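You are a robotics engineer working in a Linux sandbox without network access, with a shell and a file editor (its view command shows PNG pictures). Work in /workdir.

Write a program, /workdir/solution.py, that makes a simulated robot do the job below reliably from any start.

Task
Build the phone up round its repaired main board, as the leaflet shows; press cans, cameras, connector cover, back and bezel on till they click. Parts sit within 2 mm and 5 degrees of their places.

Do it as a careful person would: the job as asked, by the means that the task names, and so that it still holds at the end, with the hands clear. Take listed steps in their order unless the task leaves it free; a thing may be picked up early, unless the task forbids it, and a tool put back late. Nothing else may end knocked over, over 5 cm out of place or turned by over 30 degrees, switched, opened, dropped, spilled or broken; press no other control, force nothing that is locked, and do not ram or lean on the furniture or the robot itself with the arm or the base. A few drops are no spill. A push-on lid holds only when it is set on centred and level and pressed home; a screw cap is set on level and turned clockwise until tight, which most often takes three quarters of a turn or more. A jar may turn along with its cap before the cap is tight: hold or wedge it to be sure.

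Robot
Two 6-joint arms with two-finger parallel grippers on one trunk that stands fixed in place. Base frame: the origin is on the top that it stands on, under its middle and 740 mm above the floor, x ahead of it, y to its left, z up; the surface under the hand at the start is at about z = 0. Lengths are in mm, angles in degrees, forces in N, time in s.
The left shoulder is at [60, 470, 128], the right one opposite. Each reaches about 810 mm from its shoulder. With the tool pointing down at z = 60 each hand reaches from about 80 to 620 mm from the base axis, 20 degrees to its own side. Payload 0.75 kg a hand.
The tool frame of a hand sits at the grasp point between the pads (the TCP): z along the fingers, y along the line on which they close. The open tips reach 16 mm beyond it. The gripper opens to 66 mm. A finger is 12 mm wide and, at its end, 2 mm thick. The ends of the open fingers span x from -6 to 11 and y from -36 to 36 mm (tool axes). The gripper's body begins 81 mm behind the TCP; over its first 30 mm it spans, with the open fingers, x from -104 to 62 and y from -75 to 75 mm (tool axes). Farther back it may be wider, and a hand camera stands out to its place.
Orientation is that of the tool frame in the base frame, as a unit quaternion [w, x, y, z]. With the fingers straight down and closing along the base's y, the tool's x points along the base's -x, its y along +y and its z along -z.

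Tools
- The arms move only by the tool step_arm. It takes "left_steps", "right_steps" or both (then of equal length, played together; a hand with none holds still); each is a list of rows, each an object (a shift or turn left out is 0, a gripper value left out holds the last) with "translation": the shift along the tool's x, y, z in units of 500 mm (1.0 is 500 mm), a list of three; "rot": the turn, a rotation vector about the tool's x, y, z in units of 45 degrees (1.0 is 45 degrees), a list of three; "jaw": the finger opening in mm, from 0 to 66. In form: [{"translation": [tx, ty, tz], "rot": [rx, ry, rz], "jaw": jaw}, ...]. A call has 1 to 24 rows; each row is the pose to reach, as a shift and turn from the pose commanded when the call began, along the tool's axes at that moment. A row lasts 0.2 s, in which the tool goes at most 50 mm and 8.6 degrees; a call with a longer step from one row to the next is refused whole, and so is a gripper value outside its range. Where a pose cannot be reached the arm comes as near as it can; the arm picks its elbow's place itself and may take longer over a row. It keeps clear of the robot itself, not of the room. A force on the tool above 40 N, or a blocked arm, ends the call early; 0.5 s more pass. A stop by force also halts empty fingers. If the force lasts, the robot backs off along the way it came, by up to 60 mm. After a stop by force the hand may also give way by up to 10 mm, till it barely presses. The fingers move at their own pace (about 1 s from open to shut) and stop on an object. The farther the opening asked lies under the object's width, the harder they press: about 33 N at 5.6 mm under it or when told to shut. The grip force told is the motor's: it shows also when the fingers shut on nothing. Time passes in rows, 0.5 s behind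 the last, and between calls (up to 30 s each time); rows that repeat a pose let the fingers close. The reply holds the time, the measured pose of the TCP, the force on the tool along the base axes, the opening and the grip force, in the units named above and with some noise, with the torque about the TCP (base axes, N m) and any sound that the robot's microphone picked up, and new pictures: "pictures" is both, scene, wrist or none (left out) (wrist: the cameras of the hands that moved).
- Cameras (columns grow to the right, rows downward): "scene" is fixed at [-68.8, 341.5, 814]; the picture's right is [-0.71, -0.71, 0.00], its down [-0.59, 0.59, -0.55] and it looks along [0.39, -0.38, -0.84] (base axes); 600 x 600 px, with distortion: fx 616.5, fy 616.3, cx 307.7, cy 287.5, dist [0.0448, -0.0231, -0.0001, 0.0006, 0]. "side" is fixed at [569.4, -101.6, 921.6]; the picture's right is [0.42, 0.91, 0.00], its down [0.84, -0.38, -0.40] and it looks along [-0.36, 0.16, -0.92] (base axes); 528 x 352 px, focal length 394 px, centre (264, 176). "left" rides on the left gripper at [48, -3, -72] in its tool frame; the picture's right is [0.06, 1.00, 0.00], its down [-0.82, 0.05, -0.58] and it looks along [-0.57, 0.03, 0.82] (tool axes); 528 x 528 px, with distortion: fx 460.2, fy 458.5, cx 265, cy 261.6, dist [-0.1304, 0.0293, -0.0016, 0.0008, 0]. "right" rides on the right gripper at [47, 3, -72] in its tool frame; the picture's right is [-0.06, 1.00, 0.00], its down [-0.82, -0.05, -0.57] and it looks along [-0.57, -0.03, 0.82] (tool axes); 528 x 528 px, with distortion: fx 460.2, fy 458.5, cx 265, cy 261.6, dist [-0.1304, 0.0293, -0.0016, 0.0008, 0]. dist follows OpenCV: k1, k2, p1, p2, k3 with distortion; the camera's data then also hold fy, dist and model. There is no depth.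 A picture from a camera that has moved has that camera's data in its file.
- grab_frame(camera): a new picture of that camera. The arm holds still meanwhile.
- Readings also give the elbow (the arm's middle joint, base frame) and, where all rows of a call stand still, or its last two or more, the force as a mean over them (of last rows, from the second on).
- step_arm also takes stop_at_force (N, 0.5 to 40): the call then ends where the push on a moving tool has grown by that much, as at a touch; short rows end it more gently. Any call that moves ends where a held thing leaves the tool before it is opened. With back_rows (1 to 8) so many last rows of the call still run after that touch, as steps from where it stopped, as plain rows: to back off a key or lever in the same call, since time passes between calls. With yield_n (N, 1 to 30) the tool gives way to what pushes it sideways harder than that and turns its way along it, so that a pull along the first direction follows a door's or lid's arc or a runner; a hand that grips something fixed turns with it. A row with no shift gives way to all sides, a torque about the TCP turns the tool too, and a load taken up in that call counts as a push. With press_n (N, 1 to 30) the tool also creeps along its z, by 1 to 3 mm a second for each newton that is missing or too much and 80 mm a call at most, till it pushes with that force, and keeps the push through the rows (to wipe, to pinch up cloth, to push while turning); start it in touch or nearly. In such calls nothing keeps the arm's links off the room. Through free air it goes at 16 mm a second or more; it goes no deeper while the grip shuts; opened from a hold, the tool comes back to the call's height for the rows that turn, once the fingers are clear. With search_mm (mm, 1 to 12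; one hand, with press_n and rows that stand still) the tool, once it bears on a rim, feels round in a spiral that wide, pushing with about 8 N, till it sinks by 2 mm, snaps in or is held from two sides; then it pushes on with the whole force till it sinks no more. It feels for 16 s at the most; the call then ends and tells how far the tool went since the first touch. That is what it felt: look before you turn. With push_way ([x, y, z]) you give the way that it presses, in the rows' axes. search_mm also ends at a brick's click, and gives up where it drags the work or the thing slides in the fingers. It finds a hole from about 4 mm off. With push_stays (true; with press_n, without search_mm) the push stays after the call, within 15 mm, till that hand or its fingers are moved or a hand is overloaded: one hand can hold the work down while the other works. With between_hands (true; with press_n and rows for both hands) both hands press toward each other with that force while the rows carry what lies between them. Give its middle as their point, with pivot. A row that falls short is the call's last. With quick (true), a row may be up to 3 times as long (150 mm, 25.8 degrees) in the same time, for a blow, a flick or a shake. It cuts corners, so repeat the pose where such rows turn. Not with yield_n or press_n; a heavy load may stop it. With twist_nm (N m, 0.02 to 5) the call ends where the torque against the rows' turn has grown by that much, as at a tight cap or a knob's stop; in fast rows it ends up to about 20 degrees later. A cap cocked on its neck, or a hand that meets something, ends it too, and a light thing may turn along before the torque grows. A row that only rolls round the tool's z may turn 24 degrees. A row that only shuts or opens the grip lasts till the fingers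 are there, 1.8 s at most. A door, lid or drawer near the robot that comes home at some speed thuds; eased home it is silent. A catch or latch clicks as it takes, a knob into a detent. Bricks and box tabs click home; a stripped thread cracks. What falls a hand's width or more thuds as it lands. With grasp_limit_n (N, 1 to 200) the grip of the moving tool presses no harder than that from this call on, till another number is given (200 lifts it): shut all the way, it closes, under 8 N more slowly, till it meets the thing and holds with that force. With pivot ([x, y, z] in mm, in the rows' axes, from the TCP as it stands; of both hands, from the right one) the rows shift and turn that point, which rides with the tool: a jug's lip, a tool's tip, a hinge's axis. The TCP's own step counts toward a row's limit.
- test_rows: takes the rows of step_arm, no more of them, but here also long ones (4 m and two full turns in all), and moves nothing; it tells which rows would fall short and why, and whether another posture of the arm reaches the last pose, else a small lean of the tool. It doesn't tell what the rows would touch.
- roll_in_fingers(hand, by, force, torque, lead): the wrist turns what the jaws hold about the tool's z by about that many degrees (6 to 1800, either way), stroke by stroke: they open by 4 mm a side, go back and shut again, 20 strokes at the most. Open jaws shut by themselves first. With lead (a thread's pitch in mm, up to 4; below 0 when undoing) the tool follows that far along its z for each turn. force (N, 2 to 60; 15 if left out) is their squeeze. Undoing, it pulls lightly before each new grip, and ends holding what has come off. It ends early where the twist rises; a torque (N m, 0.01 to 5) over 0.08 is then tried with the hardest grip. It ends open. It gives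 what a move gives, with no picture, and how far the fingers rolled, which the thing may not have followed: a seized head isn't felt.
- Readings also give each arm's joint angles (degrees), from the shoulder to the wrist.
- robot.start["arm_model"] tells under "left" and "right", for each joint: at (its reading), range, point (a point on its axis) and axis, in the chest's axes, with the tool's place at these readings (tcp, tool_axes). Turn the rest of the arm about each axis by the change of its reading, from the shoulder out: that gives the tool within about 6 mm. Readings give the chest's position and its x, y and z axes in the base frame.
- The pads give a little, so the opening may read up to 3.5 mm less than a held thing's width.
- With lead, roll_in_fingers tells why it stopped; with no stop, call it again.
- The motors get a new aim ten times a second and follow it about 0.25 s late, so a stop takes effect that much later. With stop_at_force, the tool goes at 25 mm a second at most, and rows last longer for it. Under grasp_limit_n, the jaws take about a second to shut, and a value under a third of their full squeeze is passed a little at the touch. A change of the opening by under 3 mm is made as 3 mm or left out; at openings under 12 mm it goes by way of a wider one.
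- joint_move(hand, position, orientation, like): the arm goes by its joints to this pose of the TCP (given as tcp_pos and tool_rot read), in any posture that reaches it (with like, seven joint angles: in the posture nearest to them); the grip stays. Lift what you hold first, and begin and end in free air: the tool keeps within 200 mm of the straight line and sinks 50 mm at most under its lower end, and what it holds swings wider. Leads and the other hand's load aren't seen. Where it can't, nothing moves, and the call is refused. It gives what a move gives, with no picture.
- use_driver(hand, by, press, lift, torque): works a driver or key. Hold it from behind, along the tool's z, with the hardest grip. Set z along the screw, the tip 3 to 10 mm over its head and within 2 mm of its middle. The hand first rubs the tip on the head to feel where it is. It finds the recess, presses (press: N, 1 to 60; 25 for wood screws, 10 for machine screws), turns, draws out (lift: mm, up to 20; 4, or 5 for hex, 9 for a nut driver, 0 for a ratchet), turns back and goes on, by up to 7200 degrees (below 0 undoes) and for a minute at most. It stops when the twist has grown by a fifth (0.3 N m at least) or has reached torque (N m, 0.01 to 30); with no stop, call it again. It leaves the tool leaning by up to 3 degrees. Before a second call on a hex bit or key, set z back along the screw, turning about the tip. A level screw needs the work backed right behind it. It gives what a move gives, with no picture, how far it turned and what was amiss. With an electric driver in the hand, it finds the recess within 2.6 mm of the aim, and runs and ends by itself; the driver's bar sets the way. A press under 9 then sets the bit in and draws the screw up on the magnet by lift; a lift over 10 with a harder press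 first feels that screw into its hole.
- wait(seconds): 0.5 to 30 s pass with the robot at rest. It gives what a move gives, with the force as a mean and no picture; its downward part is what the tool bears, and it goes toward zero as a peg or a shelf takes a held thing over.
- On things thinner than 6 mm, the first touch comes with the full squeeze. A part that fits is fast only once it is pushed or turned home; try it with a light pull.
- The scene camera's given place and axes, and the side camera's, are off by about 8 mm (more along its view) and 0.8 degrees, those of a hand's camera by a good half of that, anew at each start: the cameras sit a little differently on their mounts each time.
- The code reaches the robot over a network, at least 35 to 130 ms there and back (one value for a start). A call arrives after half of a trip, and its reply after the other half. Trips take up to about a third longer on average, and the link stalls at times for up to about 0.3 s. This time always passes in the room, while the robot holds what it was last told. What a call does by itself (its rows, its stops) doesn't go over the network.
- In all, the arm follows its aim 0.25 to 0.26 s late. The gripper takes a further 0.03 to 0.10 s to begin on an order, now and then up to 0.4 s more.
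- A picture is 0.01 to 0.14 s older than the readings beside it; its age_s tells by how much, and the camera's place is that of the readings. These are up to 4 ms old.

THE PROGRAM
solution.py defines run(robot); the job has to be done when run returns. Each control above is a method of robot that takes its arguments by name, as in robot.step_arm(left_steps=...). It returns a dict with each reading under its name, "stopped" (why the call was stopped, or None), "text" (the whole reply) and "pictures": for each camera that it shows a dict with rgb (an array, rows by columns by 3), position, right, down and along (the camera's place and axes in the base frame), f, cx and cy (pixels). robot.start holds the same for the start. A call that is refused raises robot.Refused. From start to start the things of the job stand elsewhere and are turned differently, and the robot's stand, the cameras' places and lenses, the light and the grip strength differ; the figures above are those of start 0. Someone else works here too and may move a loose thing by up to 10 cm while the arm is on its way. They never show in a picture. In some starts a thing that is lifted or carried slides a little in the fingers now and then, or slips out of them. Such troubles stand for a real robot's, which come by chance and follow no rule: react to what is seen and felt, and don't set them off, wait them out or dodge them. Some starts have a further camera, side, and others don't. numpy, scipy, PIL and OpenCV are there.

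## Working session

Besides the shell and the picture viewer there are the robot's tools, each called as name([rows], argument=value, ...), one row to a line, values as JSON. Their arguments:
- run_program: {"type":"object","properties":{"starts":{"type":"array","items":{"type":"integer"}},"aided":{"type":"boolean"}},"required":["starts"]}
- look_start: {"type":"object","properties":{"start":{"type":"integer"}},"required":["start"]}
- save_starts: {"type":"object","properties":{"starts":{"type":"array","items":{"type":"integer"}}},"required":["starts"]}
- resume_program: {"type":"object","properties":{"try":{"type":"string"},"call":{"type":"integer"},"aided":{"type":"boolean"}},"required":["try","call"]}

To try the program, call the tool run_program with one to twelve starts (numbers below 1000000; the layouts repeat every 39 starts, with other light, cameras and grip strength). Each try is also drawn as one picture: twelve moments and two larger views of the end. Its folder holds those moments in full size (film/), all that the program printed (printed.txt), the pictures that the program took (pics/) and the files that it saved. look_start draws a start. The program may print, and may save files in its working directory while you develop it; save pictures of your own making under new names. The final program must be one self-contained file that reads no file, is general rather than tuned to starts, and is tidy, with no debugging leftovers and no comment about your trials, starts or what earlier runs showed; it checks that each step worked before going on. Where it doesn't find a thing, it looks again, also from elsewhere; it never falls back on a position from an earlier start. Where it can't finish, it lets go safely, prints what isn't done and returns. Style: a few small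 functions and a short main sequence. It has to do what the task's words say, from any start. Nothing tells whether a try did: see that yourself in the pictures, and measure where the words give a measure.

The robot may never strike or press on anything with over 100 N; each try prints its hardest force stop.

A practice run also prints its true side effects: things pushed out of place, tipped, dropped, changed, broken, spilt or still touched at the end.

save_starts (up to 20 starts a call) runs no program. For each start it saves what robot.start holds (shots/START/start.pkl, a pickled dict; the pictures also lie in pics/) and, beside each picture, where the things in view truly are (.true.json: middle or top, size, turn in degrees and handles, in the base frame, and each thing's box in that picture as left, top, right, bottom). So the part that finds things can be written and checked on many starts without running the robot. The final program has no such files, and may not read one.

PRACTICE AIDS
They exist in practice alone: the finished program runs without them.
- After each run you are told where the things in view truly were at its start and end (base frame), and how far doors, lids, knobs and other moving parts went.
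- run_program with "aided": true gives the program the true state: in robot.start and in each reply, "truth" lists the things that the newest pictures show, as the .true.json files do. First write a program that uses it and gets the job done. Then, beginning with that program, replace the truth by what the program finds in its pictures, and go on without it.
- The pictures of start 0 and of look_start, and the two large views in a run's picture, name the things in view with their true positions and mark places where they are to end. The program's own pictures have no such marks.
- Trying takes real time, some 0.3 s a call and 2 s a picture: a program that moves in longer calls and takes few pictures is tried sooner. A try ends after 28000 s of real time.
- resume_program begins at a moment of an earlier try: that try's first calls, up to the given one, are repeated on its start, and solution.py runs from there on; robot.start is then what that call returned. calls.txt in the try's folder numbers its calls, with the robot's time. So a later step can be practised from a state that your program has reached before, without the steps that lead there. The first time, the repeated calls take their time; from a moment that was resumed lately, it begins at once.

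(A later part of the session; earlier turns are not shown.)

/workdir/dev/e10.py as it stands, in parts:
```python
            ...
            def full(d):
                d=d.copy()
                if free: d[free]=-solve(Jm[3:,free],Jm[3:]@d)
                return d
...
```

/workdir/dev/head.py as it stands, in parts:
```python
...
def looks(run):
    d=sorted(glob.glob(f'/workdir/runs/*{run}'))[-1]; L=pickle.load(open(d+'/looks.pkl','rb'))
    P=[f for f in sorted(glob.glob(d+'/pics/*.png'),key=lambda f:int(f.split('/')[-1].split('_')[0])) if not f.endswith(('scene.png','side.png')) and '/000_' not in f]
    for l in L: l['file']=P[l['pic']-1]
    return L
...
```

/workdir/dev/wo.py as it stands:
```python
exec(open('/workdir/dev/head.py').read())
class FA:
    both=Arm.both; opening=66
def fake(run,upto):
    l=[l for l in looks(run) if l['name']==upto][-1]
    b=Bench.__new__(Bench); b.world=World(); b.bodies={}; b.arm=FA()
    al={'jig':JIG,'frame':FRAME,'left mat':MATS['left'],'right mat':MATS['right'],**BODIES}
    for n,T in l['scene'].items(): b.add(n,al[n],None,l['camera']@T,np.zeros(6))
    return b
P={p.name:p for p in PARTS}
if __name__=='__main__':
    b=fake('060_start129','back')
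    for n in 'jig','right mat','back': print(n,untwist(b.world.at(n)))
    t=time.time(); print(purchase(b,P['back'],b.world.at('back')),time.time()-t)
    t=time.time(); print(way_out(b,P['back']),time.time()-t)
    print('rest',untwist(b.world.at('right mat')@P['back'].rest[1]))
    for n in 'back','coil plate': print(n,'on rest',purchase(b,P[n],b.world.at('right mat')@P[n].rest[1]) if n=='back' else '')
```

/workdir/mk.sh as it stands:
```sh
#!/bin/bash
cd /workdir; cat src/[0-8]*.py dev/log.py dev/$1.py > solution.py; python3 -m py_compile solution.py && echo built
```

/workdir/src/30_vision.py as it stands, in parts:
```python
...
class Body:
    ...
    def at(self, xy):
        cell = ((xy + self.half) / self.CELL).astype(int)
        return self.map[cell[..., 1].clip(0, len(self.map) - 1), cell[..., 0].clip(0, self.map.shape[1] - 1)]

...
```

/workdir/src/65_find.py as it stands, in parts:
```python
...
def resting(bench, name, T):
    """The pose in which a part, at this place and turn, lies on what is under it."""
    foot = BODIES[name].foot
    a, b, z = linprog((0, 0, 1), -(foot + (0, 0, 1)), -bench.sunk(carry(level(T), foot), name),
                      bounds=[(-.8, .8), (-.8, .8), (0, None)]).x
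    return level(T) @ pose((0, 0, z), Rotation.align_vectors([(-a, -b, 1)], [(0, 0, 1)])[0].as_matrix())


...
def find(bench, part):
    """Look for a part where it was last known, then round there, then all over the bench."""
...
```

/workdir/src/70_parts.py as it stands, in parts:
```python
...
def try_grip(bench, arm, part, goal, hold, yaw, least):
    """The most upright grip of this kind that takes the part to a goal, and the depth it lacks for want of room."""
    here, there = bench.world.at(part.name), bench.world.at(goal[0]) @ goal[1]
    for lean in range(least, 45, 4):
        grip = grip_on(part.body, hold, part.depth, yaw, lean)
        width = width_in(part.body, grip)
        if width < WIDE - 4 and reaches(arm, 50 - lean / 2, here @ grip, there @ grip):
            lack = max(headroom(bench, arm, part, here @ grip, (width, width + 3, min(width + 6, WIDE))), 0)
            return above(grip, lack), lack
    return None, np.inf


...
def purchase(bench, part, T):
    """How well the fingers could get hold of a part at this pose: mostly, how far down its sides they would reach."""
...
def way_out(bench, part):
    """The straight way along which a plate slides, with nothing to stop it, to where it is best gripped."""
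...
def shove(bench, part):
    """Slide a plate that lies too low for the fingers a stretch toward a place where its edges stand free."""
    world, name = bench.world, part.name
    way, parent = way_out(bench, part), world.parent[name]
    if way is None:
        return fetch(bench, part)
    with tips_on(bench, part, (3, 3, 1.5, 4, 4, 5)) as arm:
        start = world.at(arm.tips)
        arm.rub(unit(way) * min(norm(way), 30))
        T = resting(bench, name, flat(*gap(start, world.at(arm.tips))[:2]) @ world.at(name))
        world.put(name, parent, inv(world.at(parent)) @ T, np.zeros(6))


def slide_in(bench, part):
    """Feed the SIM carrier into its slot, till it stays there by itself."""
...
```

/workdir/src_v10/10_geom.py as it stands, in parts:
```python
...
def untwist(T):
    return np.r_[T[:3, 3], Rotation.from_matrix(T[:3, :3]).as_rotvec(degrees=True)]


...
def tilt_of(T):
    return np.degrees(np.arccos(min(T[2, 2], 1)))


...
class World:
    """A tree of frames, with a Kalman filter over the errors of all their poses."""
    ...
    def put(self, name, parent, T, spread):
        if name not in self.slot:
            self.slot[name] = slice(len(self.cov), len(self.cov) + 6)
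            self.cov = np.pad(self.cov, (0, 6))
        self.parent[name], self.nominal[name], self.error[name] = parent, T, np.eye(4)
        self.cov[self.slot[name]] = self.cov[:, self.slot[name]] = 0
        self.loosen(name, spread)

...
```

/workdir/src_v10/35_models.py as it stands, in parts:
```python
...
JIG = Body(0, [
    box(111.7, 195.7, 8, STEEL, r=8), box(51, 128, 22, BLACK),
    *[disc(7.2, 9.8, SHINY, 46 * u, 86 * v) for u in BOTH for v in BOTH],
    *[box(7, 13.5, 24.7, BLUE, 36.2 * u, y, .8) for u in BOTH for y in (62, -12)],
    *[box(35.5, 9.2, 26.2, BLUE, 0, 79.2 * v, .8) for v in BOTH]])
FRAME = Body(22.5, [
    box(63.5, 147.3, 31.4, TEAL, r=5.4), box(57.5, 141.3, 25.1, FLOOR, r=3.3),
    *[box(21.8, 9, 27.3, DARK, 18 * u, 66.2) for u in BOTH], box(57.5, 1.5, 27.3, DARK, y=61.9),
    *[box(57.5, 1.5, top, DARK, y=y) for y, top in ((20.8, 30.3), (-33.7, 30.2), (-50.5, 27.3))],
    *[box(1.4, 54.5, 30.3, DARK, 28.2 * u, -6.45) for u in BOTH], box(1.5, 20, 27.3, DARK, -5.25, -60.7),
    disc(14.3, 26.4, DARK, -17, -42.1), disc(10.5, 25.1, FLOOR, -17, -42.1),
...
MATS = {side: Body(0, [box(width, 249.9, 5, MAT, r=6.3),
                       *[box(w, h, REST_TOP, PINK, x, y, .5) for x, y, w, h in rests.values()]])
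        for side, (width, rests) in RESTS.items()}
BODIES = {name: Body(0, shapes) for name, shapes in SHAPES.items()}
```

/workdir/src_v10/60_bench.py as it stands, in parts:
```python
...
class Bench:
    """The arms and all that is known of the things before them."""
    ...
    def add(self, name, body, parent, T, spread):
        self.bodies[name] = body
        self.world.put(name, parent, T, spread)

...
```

run_program(starts=[129,1,2,4,5,7,9,10], aided=true)

```text
start 129: the program ran to its end; ended at 2142 s after 1464 calls; force stops 0; side effects: none; picture: runs/061_start129/film.png
truly, at the start (base frame, mm): repaired main board middle [213.0, 243.0, 16.0], turned -105.0 degrees; phone earpiece middle [308.0, 133.0, 15.0], turned -105.0 degrees; coin motor middle [192.0, 166.0, 15.0], turned -105.0 degrees; loudspeaker box middle [383.0, 204.0, 16.0], turned -105.0 degrees; small charging board middle [366.0, 136.0, 15.0], turned -105.0 degrees; flat phone battery middle [181.0, -140.0, 15.0], turned -81.0 degrees; charging coil plate middle [260.0, -127.0, 13.0], turned -81.0 degrees; sim card carrier middle [342.0, -101.0, 15.0], turned -81.0 degrees; large shield can middle [278.0, 236.0, 14.0], turned -105.0 degrees; small shield can middle [267.0, 193.0, 14.0], turned -105.0 degrees; connector cover middle [255.0, 146.0, 14.0], turned -105.0 degrees; large camera middle [331.0, 223.0, 15.0], turned -105.0 degrees; small camera middle [320.0, 179.0, 15.0], turned -105.0 degrees; teal phone back middle [245.0, -226.0, 14.0], turned -81.0 degrees; camera bezel middle [358.0, -172.0, 14.0], turned -81.0 degrees; open phone frame middle [358.0, 0.0, 27.0], turned -90.0 degrees
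truly, at the end (base frame, mm): repaired main board middle [213.0, 243.0, 16.0], turned -105.0 degrees; phone earpiece middle [308.0, 133.0, 15.0], turned -105.0 degrees; coin motor middle [192.0, 166.0, 15.0], turned -105.0 degrees; loudspeaker box middle [383.0, 204.0, 16.0], turned -105.0 degrees; small charging board middle [366.0, 136.0, 15.0], turned -105.0 degrees; flat phone battery middle [351.0, 0.0, 27.0], turned -90.0 degrees; charging coil plate middle [351.0, 1.0, 30.0], turned -90.0 degrees; sim card carrier middle [416.0, -66.0, 2.0], turned -156.0 degrees; large shield can middle [278.0, 236.0, 14.0], turned -105.0 degrees; small shield can middle [267.0, 193.0, 14.0], turned -105.0 degrees; connector cover middle [255.0, 146.0, 14.0], turned -105.0 degrees; large camera middle [331.0, 223.0, 15.0], turned -105.0 degrees; small camera middle [320.0, 179.0, 15.0], turned -105.0 degrees; teal phone back middle [366.0, -58.0, 16.0], turned -90.0 degrees; camera bezel middle [346.0, -216.0, 6.0], turned -78.0 degrees; small heat pad middle [275.0, -503.0, 10.0], turned -90.0 degrees
13.7] tilt 0 t=1048
DROP back 0.37 t=1092 [([329.0, -64.0, 17.0], -90.0, 21)]
back: dropped
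confirm back True [332. -67.  17.] -> [332.2 -66.5  16.3] tilt 21 t=1142
way_out back [-22.36  37.89] at [332. -67.  16.  17.  16. -88.] purchase -0.5
shoved back right [335. -63.  17.  19.  19. -89.] [([332.0, -60.0, 18.0], -90.0, 23)] t=1222
way_out back [58.98 33.84] at [335. -63.  17.  19.  19. -89.] purchase -0.7
back: the back is not where it should be
confirm back True [362. -51.  21.] -> [352.  -60.4  15.2] tilt 29 t=1338
way_out back [44.    0.03] at [352. -60.  15.  23.  23. -88.] purchase -0.9
back: the back is not where it should be
confirm back False [383. -62.  18.] -> [378.3 -60.5  14.3] tilt 31 t=1447
confirm back True [360. -60.  15.] -> [359.9 -60.2  15.2] tilt 29 t=1460
back: the back cannot be gripped where it lies
confirm back True [360. -60.  15.] -> [359.9 -59.8  15.1] tilt 29 t=1484
way_out back [51.87 30.15] at [360. -60.  15.  23.  23. -88.] purchase -1.1
back: the back is not where it should be
confirm back False [387. -47.  21.] -> [389.8 -57.7  18.1] tilt 22 t=1597
confirm back True [369. -60.  15.] -> [369.  -59.7  15.1] tilt 29 t=1610
way_out back [51.92 30.07] at [369. -60.  15.  23.  23. -88.] purchase -0.6
back: the back is not where it should be
confirm back False [396. -47.  21.] -> [396.2 -47.2  20.9] tilt 36 t=1712
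confirm back True [378. -60.  15.] -> [377.7 -59.8  15.3] tilt 29 t=1725
way_out back [-62.39  35.94] at [378. -60.  15.  22.  23. -88.] purchase -0.6
shoved back right [373. -60.  15.  24.  24. -88.] [([370.0, -58.0, 16.0], -90.0, 29)] t=1818
back: the back cannot be gripped where it lies
confirm back True [373. -60.  15.] -> [374.  -59.5  15.2] tilt 29 t=1845
way_out back [-58.95  33.89] at [374. -59.  15.  23.  23. -88.] purchase -0.4
shoved back right [369. -60.  15.  24.  24. -88.] [([366.0, -58.0, 16.0], -90.0, 29)] t=1926
way_out back [21.95 38.13] at [369. -60.  15.  24.  24. -88.] purchase -0.7
back: the back is not where it should be
confirm back False [386. -39.  27.] -> [386.3 -38.8  26.8] tilt 39 t=2040
confirm back True [373. -60.  15.] -> [373.1 -59.7  15.2] tilt 29 t=2055
way_out back [-55.49  31.9 ] at [373. -60.  15.  22.  23. -88.] purchase -0.7
shoved back right [369. -60.  16.  24.  24. -87.] [([366.0, -58.0, 16.0], -90.0, 29)] t=2131
back: the back cannot be gripped where it lies
FAILED back the back would not go in [([366.0, -58.0, 16.0], -90.0, 29)]
Not done, as the back would not go in: back

start 1: the program ran to its end; ended at 1611 s after 1042 calls; force stops 0; side effects: none; picture: runs/061_start1/film.png
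truly, at the start (base frame, mm): repaired main board middle [245.0, 223.0, 16.0], turned -103.0 degrees; phone earpiece middle [344.0, 116.0, 15.0], turned -103.0 degrees; coin motor middle [227.0, 145.0, 15.0], turned -103.0 degrees; loudspeaker box middle [416.0, 190.0, 16.0], turned -103.0 degrees; small charging board middle [401.0, 121.0, 15.0], turned -103.0 degrees; flat phone battery middle [242.0, -165.0, 15.0], turned -102.0 degrees; charging coil plate middle [320.0, -182.0, 13.0], turned -102.0 degrees; sim card carrier middle [406.0, -188.0, 15.0], turned -102.0 degrees; large shield can middle [310.0, 218.0, 14.0], turned -103.0 degrees; small shield can middle [300.0, 174.0, 14.0], turned -103.0 degrees; connector cover middle [290.0, 128.0, 14.0], turned -103.0 degrees; large camera middle [364.0, 206.0, 15.0], turned -103.0 degrees; small camera middle [354.0, 163.0, 15.0], turned -103.0 degrees; teal phone back middle [271.0, -269.0, 14.0], turned -102.0 degrees; camera bezel middle [396.0, -259.0, 14.0], turned -102.0 degrees; open phone frame middle [308.0, 0.0, 27.0], turned -90.0 degrees
truly, at the end (base frame, mm): repaired main board middle [245.0, 223.0, 16.0], turned -103.0 degrees; phone earpiece middle [344.0, 116.0, 15.0], turned -103.0 degrees; coin motor middle [227.0, 145.0, 15.0], turned -103.0 degrees; loudspeaker box middle [416.0, 190.0, 16.0], turned -103.0 degrees; small charging board middle [401.0, 121.0, 15.0], turned -103.0 degrees; flat phone battery middle [301.0, 0.0, 27.0], turned -90.0 degrees; charging coil plate middle [370.0, -86.0, 0.0], turned -91.0 degrees; sim card carrier middle [405.0, -189.0, 15.0], turned -102.0 degrees; large shield can middle [310.0, 218.0, 14.0], turned -103.0 degrees; small shield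 can middle [300.0, 174.0, 14.0], turned -103.0 degrees; connector cover middle [290.0, 128.0, 14.0], turned -103.0 degrees; large camera middle [364.0, 206.0, 15.0], turned -103.0 degrees; small camera middle [354.0, 163.0, 15.0], turned -103.0 degrees; teal phone back middle [308.0, 0.0, 32.0], turned -90.0 degrees; camera bezel middle [396.0, -260.0, 14.0], turned -102.0 degrees; black spacer middle [293.0, -477.0, 10.0], turned -90.0 degrees
353.3 -80.4   0. ] tilt 0 t=885
confirm coil plate True [374. -82.  -0.] -> [373.6 -81.9   0. ] tilt 0 t=896
way_out coil plate None at [374. -82.   0.  -0.   0. -94.] purchase 0.7
grip coil plate right [-20.14   0.     0.36] yaw -0 lean 4 frame
coil plate: stopped in row 5 (right hand): the held thing left the tool
confirm coil plate True [374. -82.  -0.] -> [380.9 -85.2  -0. ] tilt 0 t=956
grip coil plate right [0.   0.   0.15] yaw 90 lean 0 frame
regrip coil plate 0.0 [10.65 -0.87  0.36]
coil plate: the coil plate is not where it should be
confirm coil plate False [385. -77.   0.] -> [385.3 -77.9  -0. ] tilt 0 t=1040
confirm coil plate True [ 378. -100.    0.] -> [ 378.1 -100.6   -0. ] tilt 0 t=1052
way_out coil plate None at [ 378. -101.   -0.    0.    0.  -89.] purchase 0.7
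grip coil plate right [ -0.   -10.36   0.  ] yaw 90 lean 0 frame
regrip coil plate 0.0 [ 0.31 -0.52  0.62]
coil plate: the coil plate is not where it should be
confirm coil plate False [ 379. -100.    0.] -> [ 378.7 -100.     0. ] tilt 0 t=1130
confirm coil plate True [379. -88.  -0.] -> [379.  -87.7   0. ] tilt 0 t=1141
way_out coil plate None at [379. -88.   0.   0.  -0. -90.] purchase 0.7
grip coil plate right [ 0.   10.36  0.  ] yaw 90 lean 0 frame
coil plate: stopped in row 5 (right hand): the held thing left the tool
confirm coil plate False [379. -88.   0.] -> [379.4 -87.5  -0. ] tilt 0 t=1200
confirm coil plate True [378. -78.  -0.] -> [377.8 -78.4   0. ] tilt 0 t=1210
way_out coil plate None at [378. -78.   0.  -0.  -0. -89.] purchase 0.7
grip coil plate right [-10.74   0.    -0.  ] yaw -0 lean 0 frame
coil plate: stopped in row 5 (right hand): the held thing left the tool
FAILED coil plate the coil plate would not go in [([370.0, -86.0, 0.0], -91.0, 0)]
DROP back 0.08 t=1290 [([276.0, -246.0, 13.0], -97.0, 11)]
back: dropped
confirm back True [ 286. -240.   12.] -> [ 285.7 -240.1   11.9] tilt 11 t=1319
way_out back [ -9.6 -12.8] at [ 286. -240.   12.  -10.   -8.  -97.] purchase 1.3
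shoved back right [ 275. -254.   13.   -0.   -0.  -97.] [([265.0, -260.0, 14.0], -98.0, 0)] t=1366
DROP back 0.25 t=1400 [([274.0, -197.0, 13.0], -95.0, 11)]
back: dropped
confirm back True [ 283. -192.   12.] -> [ 283.6 -190.9   12.1] tilt 10 t=1428
grip back right [ 0.   28.88 -1.49] yaw -90 lean 4 frame
DROP back 0.13 t=1476 [([276.0, -167.0, 14.0], -92.0, 0)]
back: dropped
confirm back True [ 285. -161.   13.] -> [ 285.2 -161.1   12.7] tilt 0 t=1504
DONE back t=1606
The phone is built up.

start 2: the program ran to its end; ended at 1648 s after 1093 calls; force stops 0; side effects: none; picture: runs/061_start2/film.png
truly, at the start (base frame, mm): repaired main board middle [119.0, 145.0, 16.0], turned -68.0 degrees; phone earpiece middle [262.0, 113.0, 15.0], turned -68.0 degrees; coin motor middle [149.0, 71.0, 15.0], turned -68.0 degrees; loudspeaker box middle [280.0, 215.0, 16.0], turned -68.0 degrees; small charging board middle [306.0, 150.0, 15.0], turned -68.0 degrees; flat phone battery middle [258.0, -213.0, 15.0], turned -105.0 degrees; charging coil plate middle [335.0, -234.0, 13.0], turned -105.0 degrees; sim card carrier middle [420.0, -245.0, 15.0], turned -105.0 degrees; large shield can middle [176.0, 179.0, 14.0], turned -68.0 degrees; small shield can middle [193.0, 137.0, 14.0], turned -68.0 degrees; connector cover middle [211.0, 93.0, 14.0], turned -68.0 degrees; large camera middle [227.0, 199.0, 15.0], turned -68.0 degrees; small camera middle [244.0, 158.0, 15.0], turned -68.0 degrees; teal phone back middle [281.0, -318.0, 14.0], turned -105.0 degrees; camera bezel middle [406.0, -315.0, 14.0], turned -105.0 degrees; open phone frame middle [308.0, -50.0, 27.0], turned -90.0 degrees
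truly, at the end (base frame, mm): repaired main board middle [119.0, 145.0, 16.0], turned -68.0 degrees; phone earpiece middle [262.0, 113.0, 15.0], turned -68.0 degrees; coin motor middle [149.0, 71.0, 15.0], turned -68.0 degrees; loudspeaker box middle [280.0, 215.0, 16.0], turned -68.0 degrees; small charging board middle [306.0, 150.0, 15.0], turned -68.0 degrees; flat phone battery middle [302.0, -50.0, 27.0], turned -90.0 degrees; charging coil plate middle [302.0, -50.0, 30.0], turned -90.0 degrees; sim card carrier middle [419.0, -245.0, 15.0], turned -104.0 degrees; large shield can middle [176.0, 179.0, 14.0], turned -68.0 degrees; small shield can middle [193.0, 137.0, 14.0], turned -68.0 degrees; connector cover middle [211.0, 93.0, 14.0], turned -68.0 degrees; large camera middle [227.0, 199.0, 15.0], turned -68.0 degrees; small camera middle [244.0, 158.0, 15.0], turned -68.0 degrees; teal phone back middle [260.0, -118.0, 8.0], turned -112.0 degrees; camera bezel middle [404.0, -305.0, 11.0], turned -104.0 degrees; wide parts board middle [322.0, -285.0, 7.0], turned -104.0 degrees

grip back right [ 0.   28.88 -0.12] yaw -90 lean 0 frame
back: stopped in row 6 (right hand): the held thing left the tool
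confirm back True [ 291. -125.    6.] -> [ 290.8 -125.2    6. ] tilt 7 t=906
way_out back None at [ 291. -125.    6.    4.    6. -104.] purchase 0.9
grip back right [ 0.   28.88 -0.18] yaw -90 lean 0 frame
back: stopped in row 6 (right hand): the held thing left the tool
confirm back True [ 290. -126.    6.] -> [ 289.7 -125.6    6. ] tilt 7 t=976
way_out back [-100.8    25.59] at [ 290. -126.    6.    4.    6. -104.] purchase 0.9
shoved back right [ 264. -120.    7.    4.    6. -103.] [([283.0, -122.0, 7.0], -102.0, 8)] t=1039
grip back right [ -0.   -54.15  -3.78] yaw -90 lean 0 frame
back: the back is not where it should be
confirm back False [ 263. -119.    7.] -> [ 263.6 -118.9    7. ] tilt 5 t=1086
confirm back True [ 281. -123.    6.] -> [ 281.1 -123.     5.9] tilt 7 t=1100
way_out back [-89.58  20.98] at [ 281. -123.    6.    5.    6. -103.] purchase 1.2
shoved back right [ 260. -117.    7.    5.    7. -103.] [([278.0, -119.0, 7.0], -101.0, 8)] t=1159
way_out back [-70.14  16.28] at [ 260. -117.    7.    5.    7. -103.] purchase 0.7
back: the back is not where it should be
confirm back False [ 226. -112.    7.] -> [ 226.8 -112.9    7.3] tilt 14 t=1251
confirm back True [ 255. -116.    7.] -> [ 255.5 -115.7    7. ] tilt 9 t=1267
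grip back right [ -0.   -54.15  -3.79] yaw -90 lean 0 frame
regrip back 59.9 [-0.1  -0.41  0.86]
regrip back 59.9 [-0.03 -0.11  0.91]
regrip back 59.8 [-0.11 -0.8   2.1 ]
back: the back was not gripped
confirm back True [ 256. -119.    6.] -> [ 255.7 -119.6    6.5] tilt 8 t=1405
grip back right [ -0.   -54.15  -3.4 ] yaw -90 lean 0 frame
regrip back 59.8 [-0.17 -0.72  1.91]
regrip back 27.2 [ 1.81 -0.69  2.25]
back: the back is not where it should be
confirm back True [ 255. -121.    6.] -> [ 259.1 -117.2    7.1] tilt 7 t=1543
way_out back None at [ 259. -117.    7.    5.    7. -113.] purchase -0.2
grip back right [ 0.   54.15  0.1 ] yaw -90 lean 0 frame
back: stopped in row 6 (right hand): the held thing left the tool
confirm back True [ 259. -117.    7.] -> [ 259.2 -117.2    7. ] tilt 7 t=1612
way_out back None at [ 259. -117.    7.    5.    7. -113.] purchase -0.2
grip back right [ 0.   54.15  0.09] yaw -90 lean 0 frame
back: stopped in row 5 (right hand): the held thing left the tool
FAILED back the back would not go in [([260.0, -118.0, 8.0], -112.0, 7)]
Not done, as the back would not go in: back

start 4: the program ran to its end; ended at 1567 s after 1027 calls; force stops 0; side effects: none; picture: runs/061_start4/film.png
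truly, at the start (base frame, mm): repaired main board middle [163.0, 141.0, 16.0], turned -78.0 degrees; phone earpiece middle [298.0, 85.0, 15.0], turned -78.0 degrees; coin motor middle [180.0, 63.0, 15.0], turned -78.0 degrees; loudspeaker box middle [333.0, 183.0, 16.0], turned -78.0 degrees; small charging board middle [348.0, 114.0, 15.0], turned -78.0 degrees; flat phone battery middle [164.0, -175.0, 15.0], turned -87.0 degrees; charging coil plate middle [244.0, -171.0, 13.0], turned -87.0 degrees; sim card carrier middle [328.0, -155.0, 15.0], turned -87.0 degrees; large shield can middle [225.0, 164.0, 14.0], turned -78.0 degrees; small shield can middle [234.0, 120.0, 14.0], turned -78.0 degrees; connector cover middle [244.0, 73.0, 14.0], turned -78.0 degrees; large camera middle [278.0, 176.0, 15.0], turned -78.0 degrees; small camera middle [288.0, 132.0, 15.0], turned -78.0 degrees; teal phone back middle [219.0, -267.0, 14.0], turned -87.0 degrees; camera bezel middle [337.0, -227.0, 14.0], turned -87.0 degrees; open phone frame middle [308.0, -50.0, 27.0], turned -90.0 degrees
truly, at the end (base frame, mm): repaired main board middle [163.0, 141.0, 16.0], turned -78.0 degrees; coin motor middle [180.0, 63.0, 15.0], turned -78.0 degrees; loudspeaker box middle [333.0, 183.0, 16.0], turned -78.0 degrees; small charging board middle [348.0, 114.0, 15.0], turned -78.0 degrees; flat phone battery middle [302.0, -50.0, 27.0], turned -90.0 degrees; charging coil plate middle [302.0, -50.0, 30.0], turned -90.0 degrees; sim card carrier middle [311.0, -462.0, 2.0], turned -95.0 degrees; large shield can middle [225.0, 164.0, 14.0], turned -78.0 degrees; small shield can middle [234.0, 120.0, 14.0], turned -78.0 degrees; connector cover middle [244.0, 73.0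, 14.0], turned -78.0 degrees; large camera middle [278.0, 176.0, 15.0], turned -78.0 degrees; teal phone back middle [320.0, -142.0, 10.0], turned -89.0 degrees; camera bezel middle [339.0, -232.0, 14.0], turned -87.0 degrees; black spacer middle [293.0, -527.0, 10.0], turned -90.0 degrees; thumb nut middle [341.0, -527.0, 12.0], turned -90.0 degrees; wide parts board middle [251.0, -226.0, 7.0], turned -89.0 degrees

way_out back None at [ 269. -139.    8.  -11.  -12.  -88.] purchase -7.2
back: the back cannot be gripped where it lies
confirm back True [ 269. -140.    8.] -> [ 269.2 -139.6    8.5] tilt 14 t=878
way_out back None at [ 269. -140.    9.  -11.  -12.  -89.] purchase -7.1
back: the back cannot be gripped where it lies
confirm back True [ 272. -141.    9.] -> [ 269.3 -140.3    8.3] tilt 14 t=912
back: the back cannot be gripped where it lies
confirm back True [ 269. -140.    8.] -> [ 269.6 -140.     9.4] tilt 15 t=938
way_out back [84.    0.89] at [ 270. -140.    9.  -11.  -13.  -89.] purchase -6.2
shoved back right [ 285. -142.   10.  -13.  -13.  -87.] [([290.0, -139.0, 10.0], -88.0, 17)] t=1005
way_out back [67.94  2.87] at [ 285. -142.   10.  -13.  -13.  -87.] purchase -3.1
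shoved back right [ 297. -143.   11.  -14.  -14.  -87.] [([301.0, -139.0, 10.0], -88.0, 17)] t=1069
way_out back [-14.14   7.49] at [ 297. -143.   11.  -14.  -14.  -87.] purchase -0.9
shoved back right [ 290. -141.   11.  -13.  -13.  -88.] [([295.0, -137.0, 9.0], -88.0, 16)] t=1119
back: the back cannot be gripped where it lies
confirm back True [ 290. -141.   11.] -> [ 289.2 -140.9    8.3] tilt 16 t=1156
way_out back None at [ 289. -141.    8.  -13.  -13.  -87.] purchase -6.6
back: the back cannot be gripped where it lies
confirm back True [ 290. -141.    9.] -> [ 290.5 -141.3    8.9] tilt 15 t=1196
way_out back None at [ 291. -141.    9.  -12.  -12.  -88.] purchase -5.8
back: the back cannot be gripped where it lies
confirm back True [ 291. -141.    9.] -> [ 290.6 -141.3    8.9] tilt 16 t=1254
way_out back [63.97  2.04] at [ 291. -141.    9.  -12.  -13.  -88.] purchase -6.5
back: the back is not where it should be
confirm back False [ 320. -140.   12.] -> [ 320.2 -140.1   11.7] tilt 8 t=1383
confirm back True [ 303. -144.    9.] -> [ 303.3 -143.8    9. ] tilt 17 t=1397
back: the back cannot be gripped where it lies
confirm back True [ 303. -144.    9.] -> [ 303.3 -143.5    9. ] tilt 17 t=1452
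way_out back None at [ 303. -144.    9.  -13.  -13.  -88.] purchase -2.8
back: the back cannot be gripped where it lies
confirm back True [ 303. -144.    9.] -> [ 303.4 -143.6    9.3] tilt 16 t=1485
way_out back [71.97  2.02] at [ 303. -144.    9.  -13.  -13.  -88.] purchase -1.9
shoved back right [ 316. -146.   10.  -14.  -14.  -88.] [([320.0, -142.0, 10.0], -89.0, 17)] t=1557
FAILED back the back would not go in [([320.0, -142.0, 10.0], -89.0, 17)]
Not done, as the back would not go in: back

start 5: the program ran to its end; ended at 1135 s after 766 calls; force stops 0; side effects: none; picture: runs/061_start5/film.png
truly, at the start (base frame, mm): repaired main board middle [215.0, 150.0, 16.0], turned -91.0 degrees; phone earpiece middle [334.0, 66.0, 15.0], turned -91.0 degrees; coin motor middle [214.0, 70.0, 15.0], turned -91.0 degrees; loudspeaker box middle [390.0, 153.0, 16.0], turned -91.0 degrees; small charging board middle [390.0, 83.0, 15.0], turned -91.0 degrees; flat phone battery middle [167.0, -189.0, 15.0], turned -81.0 degrees; charging coil plate middle [246.0, -177.0, 13.0], turned -81.0 degrees; sim card carrier middle [328.0, -151.0, 15.0], turned -81.0 degrees; large shield can middle [280.0, 159.0, 14.0], turned -91.0 degrees; small shield can middle [280.0, 114.0, 14.0], turned -91.0 degrees; connector cover middle [279.0, 66.0, 14.0], turned -91.0 degrees; large camera middle [335.0, 159.0, 15.0], turned -91.0 degrees; small camera middle [335.0, 114.0, 15.0], turned -91.0 degrees; teal phone back middle [232.0, -275.0, 14.0], turned -81.0 degrees; camera bezel middle [345.0, -222.0, 14.0], turned -81.0 degrees; open phone frame middle [308.0, -50.0, 27.0], turned -90.0 degrees
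truly, at the end (base frame, mm): repaired main board middle [215.0, 150.0, 16.0], turned -91.0 degrees; phone earpiece middle [334.0, 66.0, 15.0], turned -91.0 degrees; coin motor middle [214.0, 70.0, 15.0], turned -91.0 degrees; loudspeaker box middle [390.0, 153.0, 16.0], turned -91.0 degrees; small charging board middle [390.0, 83.0, 15.0], turned -91.0 degrees; flat phone battery middle [301.0, -50.0, 27.0], turned -90.0 degrees; charging coil plate middle [301.0, -50.0, 30.0], turned -90.0 degrees; sim card carrier middle [329.0, -172.0, 7.0], turned -82.0 degrees; large shield can middle [280.0, 159.0, 14.0], turned -91.0 degrees; small shield can middle [280.0, 114.0, 14.0], turned -91.0 degrees; connector cover middle [279.0, 66.0, 14.0], turned -91.0 degrees; large camera middle [335.0, 159.0, 15.0], turned -91.0 degrees; small camera middle [335.0, 114.0, 15.0], turned -91.0 degrees; teal phone back middle [245.0, -139.0, 10.0], turned -88.0 degrees; camera bezel middle [343.0, -222.0, 14.0], turned -81.0 degrees; black spacer middle [293.0, -527.0, 10.0], turned -90.0 degrees
ck 59.6 [-0.28 -0.23  1.8 ]
back: the back is not where it should be
confirm back True [ 269. -145.   10.] -> [ 269.2 -138.3    9.8] tilt 15 t=680
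way_out back None at [ 269. -138.   10.  -11.  -13.  -88.] purchase -6.2
back: the back cannot be gripped where it lies
confirm back True [ 269. -138.   10.] -> [ 269.  -138.3   10. ] tilt 16 t=706
way_out back None at [ 269. -138.   10.  -11.  -13.  -89.] purchase -6.1
back: the back cannot be gripped where it lies
confirm back True [ 269. -138.   10.] -> [ 268.7 -138.4    9.9] tilt 16 t=731
way_out back [-99.99  -1.3 ] at [ 269. -138.   10.  -11.  -14.  -88.] purchase -6.3
shoved back right [ 242. -140.    8.   -8.  -12.  -88.] [([259.0, -138.0, 10.0], -88.0, 13)] t=787
back: the back cannot be gripped where it lies
confirm back False [ 242. -140.    8.] -> [ 242.4 -139.8    8.1] tilt 12 t=815
confirm back True [ 259. -140.    9.] -> [ 258.5 -139.5    8.6] tilt 12 t=829
way_out back None at [ 258. -139.    9.   -7.  -11.  -88.] purchase -0.9
grip back right [ -0.   -54.15   0.3 ] yaw 90 lean 0 frame
regrip back 45.8 [6.81 0.35 1.  ]
regrip back 27.9 [ 0.09 -0.13  1.39]
regrip back 27.5 [-0.15  0.24  1.96]
back: the back was not gripped
confirm back True [ 261. -138.    9.] -> [ 259.8 -137.7    9.2] tilt 11 t=937
way_out back None at [ 260. -138.    9.   -7.  -10.  -90.] purchase -3.7
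back: the back cannot be gripped where it lies
confirm back True [ 260. -138.    9.] -> [ 259.6 -137.3    9.4] tilt 11 t=962
way_out back None at [ 260. -137.    9.   -7.  -10.  -90.] purchase -3.8
back: the back cannot be gripped where it lies
confirm back True [ 260. -137.    9.] -> [ 259.7 -137.4    9.1] tilt 11 t=987
back: the back cannot be gripped where it lies
confirm back True [ 260. -138.    9.] -> [ 259.6 -137.7    9.1] tilt 12 t=1012
way_out back None at [ 260. -138.    9.   -7.  -11.  -90.] purchase -4.2
back: the back cannot be gripped where it lies
confirm back True [ 260. -138.    9.] -> [ 259.5 -137.4    9. ] tilt 12 t=1037
way_out back None at [ 259. -137.    9.   -7.  -11.  -90.] purchase -4.2
back: the back cannot be gripped where it lies
confirm back True [ 259. -138.    9.] -> [ 259.3 -137.3    9.1] tilt 12 t=1062
way_out back [-32.    0.3] at [ 259. -137.    9.   -7.  -11.  -90.] purchase -4.0
shoved back right [ 228. -141.    8.   -7.  -10.  -88.] [([245.0, -139.0, 10.0], -88.0, 12)] t=1125
FAILED back the back would not go in [([245.0, -139.0, 10.0], -88.0, 12)]
Not done, as the back would not go in: back

start 7: the program ran to its end; ended at 812 s after 512 calls; force stops 0; side effects: none; picture: runs/061_start7/film.png
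truly, at the start (base frame, mm): repaired main board middle [219.0, 160.0, 16.0], turned -95.0 degrees; phone earpiece middle [331.0, 68.0, 15.0], turned -95.0 degrees; loudspeaker box middle [393.0, 151.0, 16.0], turned -95.0 degrees; small charging board middle [388.0, 81.0, 15.0], turned -95.0 degrees; flat phone battery middle [216.0, -193.0, 15.0], turned -102.0 degrees; charging coil plate middle [295.0, -209.0, 13.0], turned -102.0 degrees; sim card carrier middle [380.0, -215.0, 15.0], turned -102.0 degrees; large shield can middle [284.0, 165.0, 14.0], turned -95.0 degrees; small shield can middle [281.0, 120.0, 14.0], turned -95.0 degrees; connector cover middle [277.0, 72.0, 14.0], turned -95.0 degrees; large camera middle [339.0, 160.0, 15.0], turned -95.0 degrees; small camera middle [335.0, 115.0, 15.0], turned -95.0 degrees; teal phone back middle [246.0, -296.0, 14.0], turned -102.0 degrees; camera bezel middle [370.0, -287.0, 14.0], turned -102.0 degrees; open phone frame middle [358.0, -50.0, 27.0], turned -90.0 degrees; small parts board middle [300.0, 118.0, 7.0], turned -95.0 degrees
truly, at the end (base frame, mm): repaired main board middle [219.0, 160.0, 16.0], turned -95.0 degrees; phone earpiece middle [331.0, 68.0, 15.0], turned -95.0 degrees; coin motor middle [212.0, 80.0, 15.0], turned -95.0 degrees; loudspeaker box middle [393.0, 151.0, 16.0], turned -95.0 degrees; small charging board middle [388.0, 81.0, 15.0], turned -95.0 degrees; flat phone battery middle [351.0, -51.0, 27.0], turned -91.0 degrees; charging coil plate middle [351.0, -50.0, 30.0], turned -90.0 degrees; sim card carrier middle [380.0, -211.0, 15.0], turned -102.0 degrees; large shield can middle [284.0, 165.0, 14.0], turned -95.0 degrees; small shield can middle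 [281.0, 120.0, 14.0], turned -95.0 degrees; connector cover middle [277.0, 72.0, 14.0], turned -95.0 degrees; large camera middle [339.0, 160.0, 15.0], turned -95.0 degrees; small camera middle [335.0, 115.0, 15.0], turned -95.0 degrees; teal phone back middle [358.0, -50.0, 32.0], turned -90.0 degrees; camera bezel middle [366.0, -266.0, 6.0], turned -99.0 degrees; wide parts board middle [285.0, -255.0, 7.0], turned -102.0 degrees
DONE battery t=115
DROP coil plate 0.37 t=158 [([317.0, -148.0, 3.0], -100.0, 6)]
coil plate: dropped
confirm coil plate True [ 318. -147.    3.] -> [ 318.6 -147.     2.9] tilt 6 t=188
grip coil plate right [ 0.    0.   -2.31] yaw -0 lean 0 frame
DROP coil plate 0.49 t=228 [([323.0, -117.0, 6.0], -93.0, 12)]
coil plate: dropped
confirm coil plate True [ 324. -115.    6.] -> [ 324.4 -115.3    5.9] tilt 12 t=258
grip coil plate right [10.74 -0.   -2.34] yaw -0 lean 0 frame
DONE coil plate t=313
DROP back 0.23 t=356 [([272.0, -241.0, 11.0], -100.0, 9)]
back: dropped
confirm back True [ 273. -240.   10.] -> [ 273.4 -240.    10.4] tilt 10 t=388
way_out back [ 5.07 27.54] at [ 273. -240.   10.    8.    7. -100.] purchase 0.9
shoved back right [ 277. -211.   13.    0.   -0.  -96.] [([275.0, -212.0, 14.0], -95.0, 0)] t=451
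DROP back 0.19 t=486 [([295.0, -169.0, 10.0], -93.0, 13)]
back: dropped
confirm back True [ 296. -170.    8.] -> [ 296.6 -170.9    8.5] tilt 12 t=526
grip back right [ -0.   -28.88  -2.11] yaw -90 lean 0 frame
DROP back 0.14 t=568 [([302.0, -153.0, 8.0], -93.0, 7)]
back: dropped
confirm back True [ 303. -155.    6.] -> [ 303.4 -154.8    6.1] tilt 7 t=612
grip back right [ 0.    0.   -2.13] yaw -90 lean 0 frame
back: the frame is not where it should be
BAD placed back on right mat [ 0.43 -0.32  0.32 -0.2  -0.05 -0.23]
confirm back True [ 247. -295.   13.] -> [ 247.  -295.    12.7] tilt 0 t=705
DONE back t=806
The phone is built up.

start 9: the program ran to its end; ended at 783 s after 433 calls; force stops 0; side effects: none; picture: runs/061_start9/film.png
truly, at the start (base frame, mm): repaired main board middle [178.0, 158.0, 16.0], turned -86.0 degrees; phone earpiece middle [304.0, 84.0, 15.0], turned -86.0 degrees; coin motor middle [184.0, 79.0, 15.0], turned -86.0 degrees; loudspeaker box middle [353.0, 175.0, 16.0], turned -86.0 degrees; small charging board middle [357.0, 106.0, 15.0], turned -86.0 degrees; flat phone battery middle [156.0, -174.0, 15.0], turned -91.0 degrees; charging coil plate middle [236.0, -175.0, 13.0], turned -91.0 degrees; sim card carrier middle [321.0, -164.0, 15.0], turned -91.0 degrees; large shield can middle [243.0, 173.0, 14.0], turned -86.0 degrees; small shield can middle [246.0, 128.0, 14.0], turned -86.0 degrees; connector cover middle [249.0, 80.0, 14.0], turned -86.0 degrees; large camera middle [297.0, 177.0, 15.0], turned -86.0 degrees; small camera middle [301.0, 132.0, 15.0], turned -86.0 degrees; teal phone back middle [205.0, -269.0, 14.0], turned -91.0 degrees; camera bezel middle [325.0, -236.0, 14.0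], turned -91.0 degrees; open phone frame middle [308.0, -50.0, 27.0], turned -90.0 degrees
truly, at the end (base frame, mm): repaired main board middle [178.0, 158.0, 16.0], turned -86.0 degrees; phone earpiece middle [304.0, 84.0, 15.0], turned -86.0 degrees; coin motor middle [184.0, 79.0, 15.0], turned -86.0 degrees; loudspeaker box middle [353.0, 175.0, 16.0], turned -86.0 degrees; small charging board middle [357.0, 106.0, 15.0], turned -86.0 degrees; flat phone battery middle [301.0, -50.0, 27.0], turned -90.0 degrees; charging coil plate middle [302.0, -50.0, 30.0], turned -90.0 degrees; sim card carrier middle [320.0, -178.0, 12.0], turned -91.0 degrees; large shield can middle [243.0, 173.0, 14.0], turned -86.0 degrees; small shield can middle [246.0, 128.0, 14.0], turned -86.0 degrees; connector cover middle [249.0, 80.0, 14.0], turned -86.0 degrees; large camera middle [297.0, 177.0, 15.0], turned -86.0 degrees; small camera middle [301.0, 132.0, 15.0], turned -86.0 degrees; teal phone back middle [274.0, -126.0, 8.0], turned -89.0 degrees; camera bezel middle [325.0, -237.0, 14.0], turned -91.0 degrees; black spacer middle [293.0, -527.0, 10.0], turned -90.0 degrees
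DONE battery t=121
DROP coil plate 0.52 t=167 [([273.0, -111.0, 16.0], -89.0, 24)]
coil plate: dropped
confirm coil plate True [ 273. -111.   16.] -> [ 272.6 -111.3   15.4] tilt 24 t=199
DROP coil plate 0.23 t=254 [([289.0, -107.0, 15.0], -90.0, 32)]
coil plate: dropped
confirm coil plate True [ 289. -108.   14.] -> [ 289.1 -107.8   13.9] tilt 32 t=287
grip coil plate right [ 0.    0.   -4.97] yaw -0 lean 0 frame
regrip coil plate 51.2 [-0.98 -0.01 -0.4 ]
DONE coil plate t=377
DROP back 0.45 t=424 [([252.0, -178.0, 15.0], -91.0, 1)]
back: dropped
confirm back True [ 251. -187.    6.] -> [ 250.2 -186.2    5.8] tilt 1 t=492
way_out back None at [ 250. -186.    6.    0.   -1.  -90.] purchase 0.2
back: the back cannot be gripped where it lies
confirm back True [ 251. -185.    7.] -> [ 252.4 -184.     9. ] tilt 2 t=562
grip back right [ 0.   28.88 -2.87] yaw -90 lean 0 frame
DROP back 0.40 t=594 [([274.0, -126.0, 8.0], -89.0, 4)]
back: dropped
confirm back False [310. -56.  30.] -> [313.1 -57.3  30.2] tilt 0 t=661
confirm back False [ 272. -130.   15.] -> [ 273.1 -129.5   14.1] tilt 10 t=712
confirm back False [308. -55.  30.] -> [307.3 -54.   30.6] tilt 4 t=718
confirm back False [ 273. -127.   15.] -> [ 273.7 -129.4   13.6] tilt 10 t=741
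FAILED back the back was not found [([274.0, -126.0, 8.0], -89.0, 4)]
Not done, as the back was not found: back

start 10: the program ran to its end; ended at 734 s after 444 calls; force stops 0; side effects: none; picture: runs/061_start10/film.png
truly, at the start (base frame, mm): repaired main board middle [238.0, 176.0, 16.0], turned -78.0 degrees; phone earpiece middle [373.0, 120.0, 15.0], turned -78.0 degrees; coin motor middle [255.0, 98.0, 15.0], turned -78.0 degrees; loudspeaker box middle [408.0, 217.0, 16.0], turned -78.0 degrees; small charging board middle [423.0, 149.0, 15.0], turned -78.0 degrees; flat phone battery middle [246.0, -150.0, 15.0], turned -82.0 degrees; charging coil plate middle [325.0, -139.0, 13.0], turned -82.0 degrees; sim card carrier middle [408.0, -116.0, 15.0], turned -82.0 degrees; large shield can middle [300.0, 199.0, 14.0], turned -78.0 degrees; small shield can middle [309.0, 155.0, 14.0], turned -78.0 degrees; connector cover middle [319.0, 108.0, 14.0], turned -78.0 degrees; large camera middle [353.0, 211.0, 15.0], turned -78.0 degrees; small camera middle [363.0, 167.0, 15.0], turned -78.0 degrees; teal phone back middle [308.0, -238.0, 14.0], turned -82.0 degrees; camera bezel middle [422.0, -187.0, 14.0], turned -82.0 degrees; open phone frame middle [358.0, 0.0, 27.0], turned -90.0 degrees
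truly, at the end (base frame, mm): repaired main board middle [238.0, 176.0, 16.0], turned -78.0 degrees; phone earpiece middle [373.0, 120.0, 15.0], turned -78.0 degrees; coin motor middle [255.0, 98.0, 15.0], turned -78.0 degrees; loudspeaker box middle [408.0, 217.0, 16.0], turned -78.0 degrees; small charging board middle [423.0, 149.0, 15.0], turned -78.0 degrees; flat phone battery middle [351.0, 0.0, 27.0], turned -90.0 degrees; charging coil plate middle [351.0, -1.0, 30.0], turned -90.0 degrees; sim card carrier middle [407.0, -116.0, 15.0], turned -82.0 degrees; large shield can middle [300.0, 199.0, 14.0], turned -78.0 degrees; small shield can middle [309.0, 155.0, 14.0], turned -78.0 degrees; connector cover middle [319.0, 108.0, 14.0], turned -78.0 degrees; large camera middle [353.0, 211.0, 15.0], turned -78.0 degrees; small camera middle [363.0, 167.0, 15.0], turned -78.0 degrees; teal phone back middle [358.0, 0.0, 32.0], turned -90.0 degrees; camera bezel middle [414.0, -176.0, 10.0], turned -82.0 degrees; small heat pad middle [275.0, -503.0, 10.0], turned -90.0 degrees
DONE battery t=113
DROP coil plate 0.20 t=167 [([328.0, -86.0, 4.0], -84.0, 8)]
coil plate: dropped
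confirm coil plate True [329. -85.   3.] -> [329.3 -85.7   3.5] tilt 8 t=198
grip coil plate right [ 0.    0.   -3.08] yaw -0 lean 4 frame
DROP coil plate 0.46 t=247 [([332.0, -66.0, 10.0], -89.0, 22)]
coil plate: dropped
confirm coil plate True [334. -65.  10.] -> [334.1 -65.1   9.5] tilt 21 t=278
DONE coil plate t=341
DROP back 0.29 t=385 [([321.0, -171.0, 12.0], -82.0, 11)]
back: dropped
confirm back True [ 323. -171.   11.] -> [ 322.8 -170.6   10.6] tilt 10 t=422
way_out back [-2.93 19.78] at [ 323. -171.   11.    7.    9.  -81.] purchase 0.5
shoved back right [ 321. -155.   13.   -0.    0.  -77.] [([319.0, -155.0, 14.0], -77.0, 0)] t=482
DROP back 0.11 t=519 [([323.0, -139.0, 14.0], -79.0, 0)]
back: dropped
confirm back True [ 323. -140.   13.] -> [ 323.6 -140.3   13. ] tilt 0 t=550
DROP back 0.11 t=589 [([326.0, -125.0, 14.0], -80.0, 0)]
back: dropped
confirm back True [ 326. -125.   13.] -> [ 326.  -125.6   13. ] tilt 0 t=623
DONE back t=728
The phone is built up.
```

```bash
cd /workdir && for r in 038 039 048 052 054 056 059 060; do for d in runs/${r}_start*; do grep -m1 -H "left the tool" $d/full.txt >/dev/null && (echo -n "$(basename $d): "; grep "left the tool" $d/printed.txt $d/full.txt -h | grep -v '^  !!' | cut -d: -f1 | sort | uniq -c | tr '\n' ' '; tail -1 $d/full.txt); done; done; ls -d runs/0{38,39,48,52,54,56,59,60}_start* | wc -l; for r in 038 039 048 052 054 056 059 060; do grep -h "ok slid" runs/${r}_start*/full.txt; done | awk '{print $3,$4}' | sed 's/ \[.*//' | sort | uniq -c
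```

```text
038_start12:       2 back The phone is built up.
038_start14:       2 coil plate The phone is built up.
038_start31:       2 SIM carrier The phone is built up.
039_start54:       2 coil plate The phone is built up.
048_start59:       2 back The phone is built up.
052_start108:       2 SIM carrier The phone is built up.
054_start92:       2 SIM carrier The phone is built up.
056_start95:       4 coil plate The phone is built up.
059_start112:       2 battery       2 bezel The phone is built up.
060_start129:      22 back Not done, as the back would not go in: back, bezel
94
      6 SIM carrier
      3 battery
      4 bezel
      4 charging board
      2 coin motor
     17 connector cover
      3 earpiece
      3 large camera
      2 large can
      1 loudspeaker
      5 main board
      4 small camera
      5 small can
```

```bash
cd /workdir && python3 - <<'EOF'
import re
p='src/70_parts.py'; s=open(p).read()
s=s.replace('''    here = bench.world.at(part.name)
    ways = [(purchase(bench, part, here) + .5, None)]
''','''    here, ways = resting(bench, part.name, bench.world.at(part.name)), [(.5, None)]
''')
s=s.replace('''        world.put(name, parent, inv(world.at(parent)) @ T, np.zeros(6))

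''','''        world.put(name, parent, inv(world.at(parent)) @ T, np.zeros(6))
    find(bench, part)  # the tips may have slipped on it

''')
open(p,'w').write(s)
EOF
cat > dev/wo2.py <<'EOF'
exec(open('/workdir/dev/wo.py').read().split("if __name__")[0])
for run in '061_start129','061_start2','061_start4','061_start5':
    L=looks(run); txt=open(f'/workdir/runs/{run}/full.txt').read().split('\n')
    k=[i for i,l in enumerate(txt) if l.startswith('DROP back')][-1]
    k=[i for i,l in enumerate(txt) if i>k and l.startswith('confirm back True')][0]
    no=int([l for l in txt[:k] if l.startswith('  v')][-1].split()[0][1:])
    l=[l for l in L if l['no']==no and l['name']=='back'][-1]
    b=Bench.__new__(Bench); b.world=World(); b.bodies={}; b.arm=FA()
    al={'jig':JIG,'frame':FRAME,'left mat':MATS['left'],'right mat':MATS['right'],**BODIES}
    for n,T in l['scene'].items(): b.add(n,al[n],None,l['camera']@T,np.zeros(6))
    T=b.world.at('back'); R=resting(b,'back',T)
    print(run,txt[k],'jig',b.world.at('jig')[:2,3],'mat',untwist(b.world.at('right mat'))[[0,1,5]])
    print('  ',untwist(T),untwist(R),tilt_of(T),tilt_of(R),purchase(b,P['back'],T),purchase(b,P['back'],R),way_out(b,P['back']))
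EOF
cd dev && python3 wo2.py
```

```text
061_start129 confirm back True [332. -67.  17.] -> [332.2 -66.5  16.3] tilt 21 t=1142 jig [361.33  -2.47] mat [ 275.5  -179.42  -81.68]
   [332.15 -66.48  16.37  16.64  16.09 -88.43] [332.15 -66.48  18.48  14.19   3.91 -89.  ] 20.88415338977814 13.271475387657453 -0.6035259563788093 0.4030319276457446 [-22.82  37.62]
061_start2 confirm back True [ 301. -146.    5.] -> [ 301.  -146.1    5. ] tilt 4 t=542 jig [309.59 -53.27] mat [ 321.46 -285.92 -105.49]
   [ 301.07 -146.11    4.89    1.73    5.16 -101.9 ] [ 301.07 -146.11    4.31    4.28    5.14 -101.95] 4.75210175070188 5.840134059747363 0.0943844078362146 0.65306776787922 [-86.06  77.78]
061_start4 confirm back True [ 270. -140.    9.] -> [ 269.7 -140.3    8.4] tilt 15 t=810 jig [303.54 -53.6 ] mat [ 241.45 -224.49  -87.44]
   [ 269.79 -140.39    8.48  -11.09  -12.47  -88.55] [ 269.79 -140.39   10.51   -9.53  -13.36  -88.67] 15.065654258733662 14.81099605006967 -7.397505234351712 -4.257846038369985 [-15.77 -27.85]
061_start5 confirm back True [ 280. -134.   12.] -> [ 279.6 -134.2   11.7] tilt 6 t=519 jig [308.63 -52.25] mat [ 254.29 -227.84  -81.09]
   [ 279.67 -134.18   11.73   -3.85   -4.86  -87.84] [ 279.67 -134.18   12.27   -1.92   -4.86  -87.89] 5.609505159242385 4.724240125842609 1.239300940739862 2.974259558894203 [  1.25 -35.98]
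```

```bash
cd /workdir && ./mk.sh e40
```

```text
built
```

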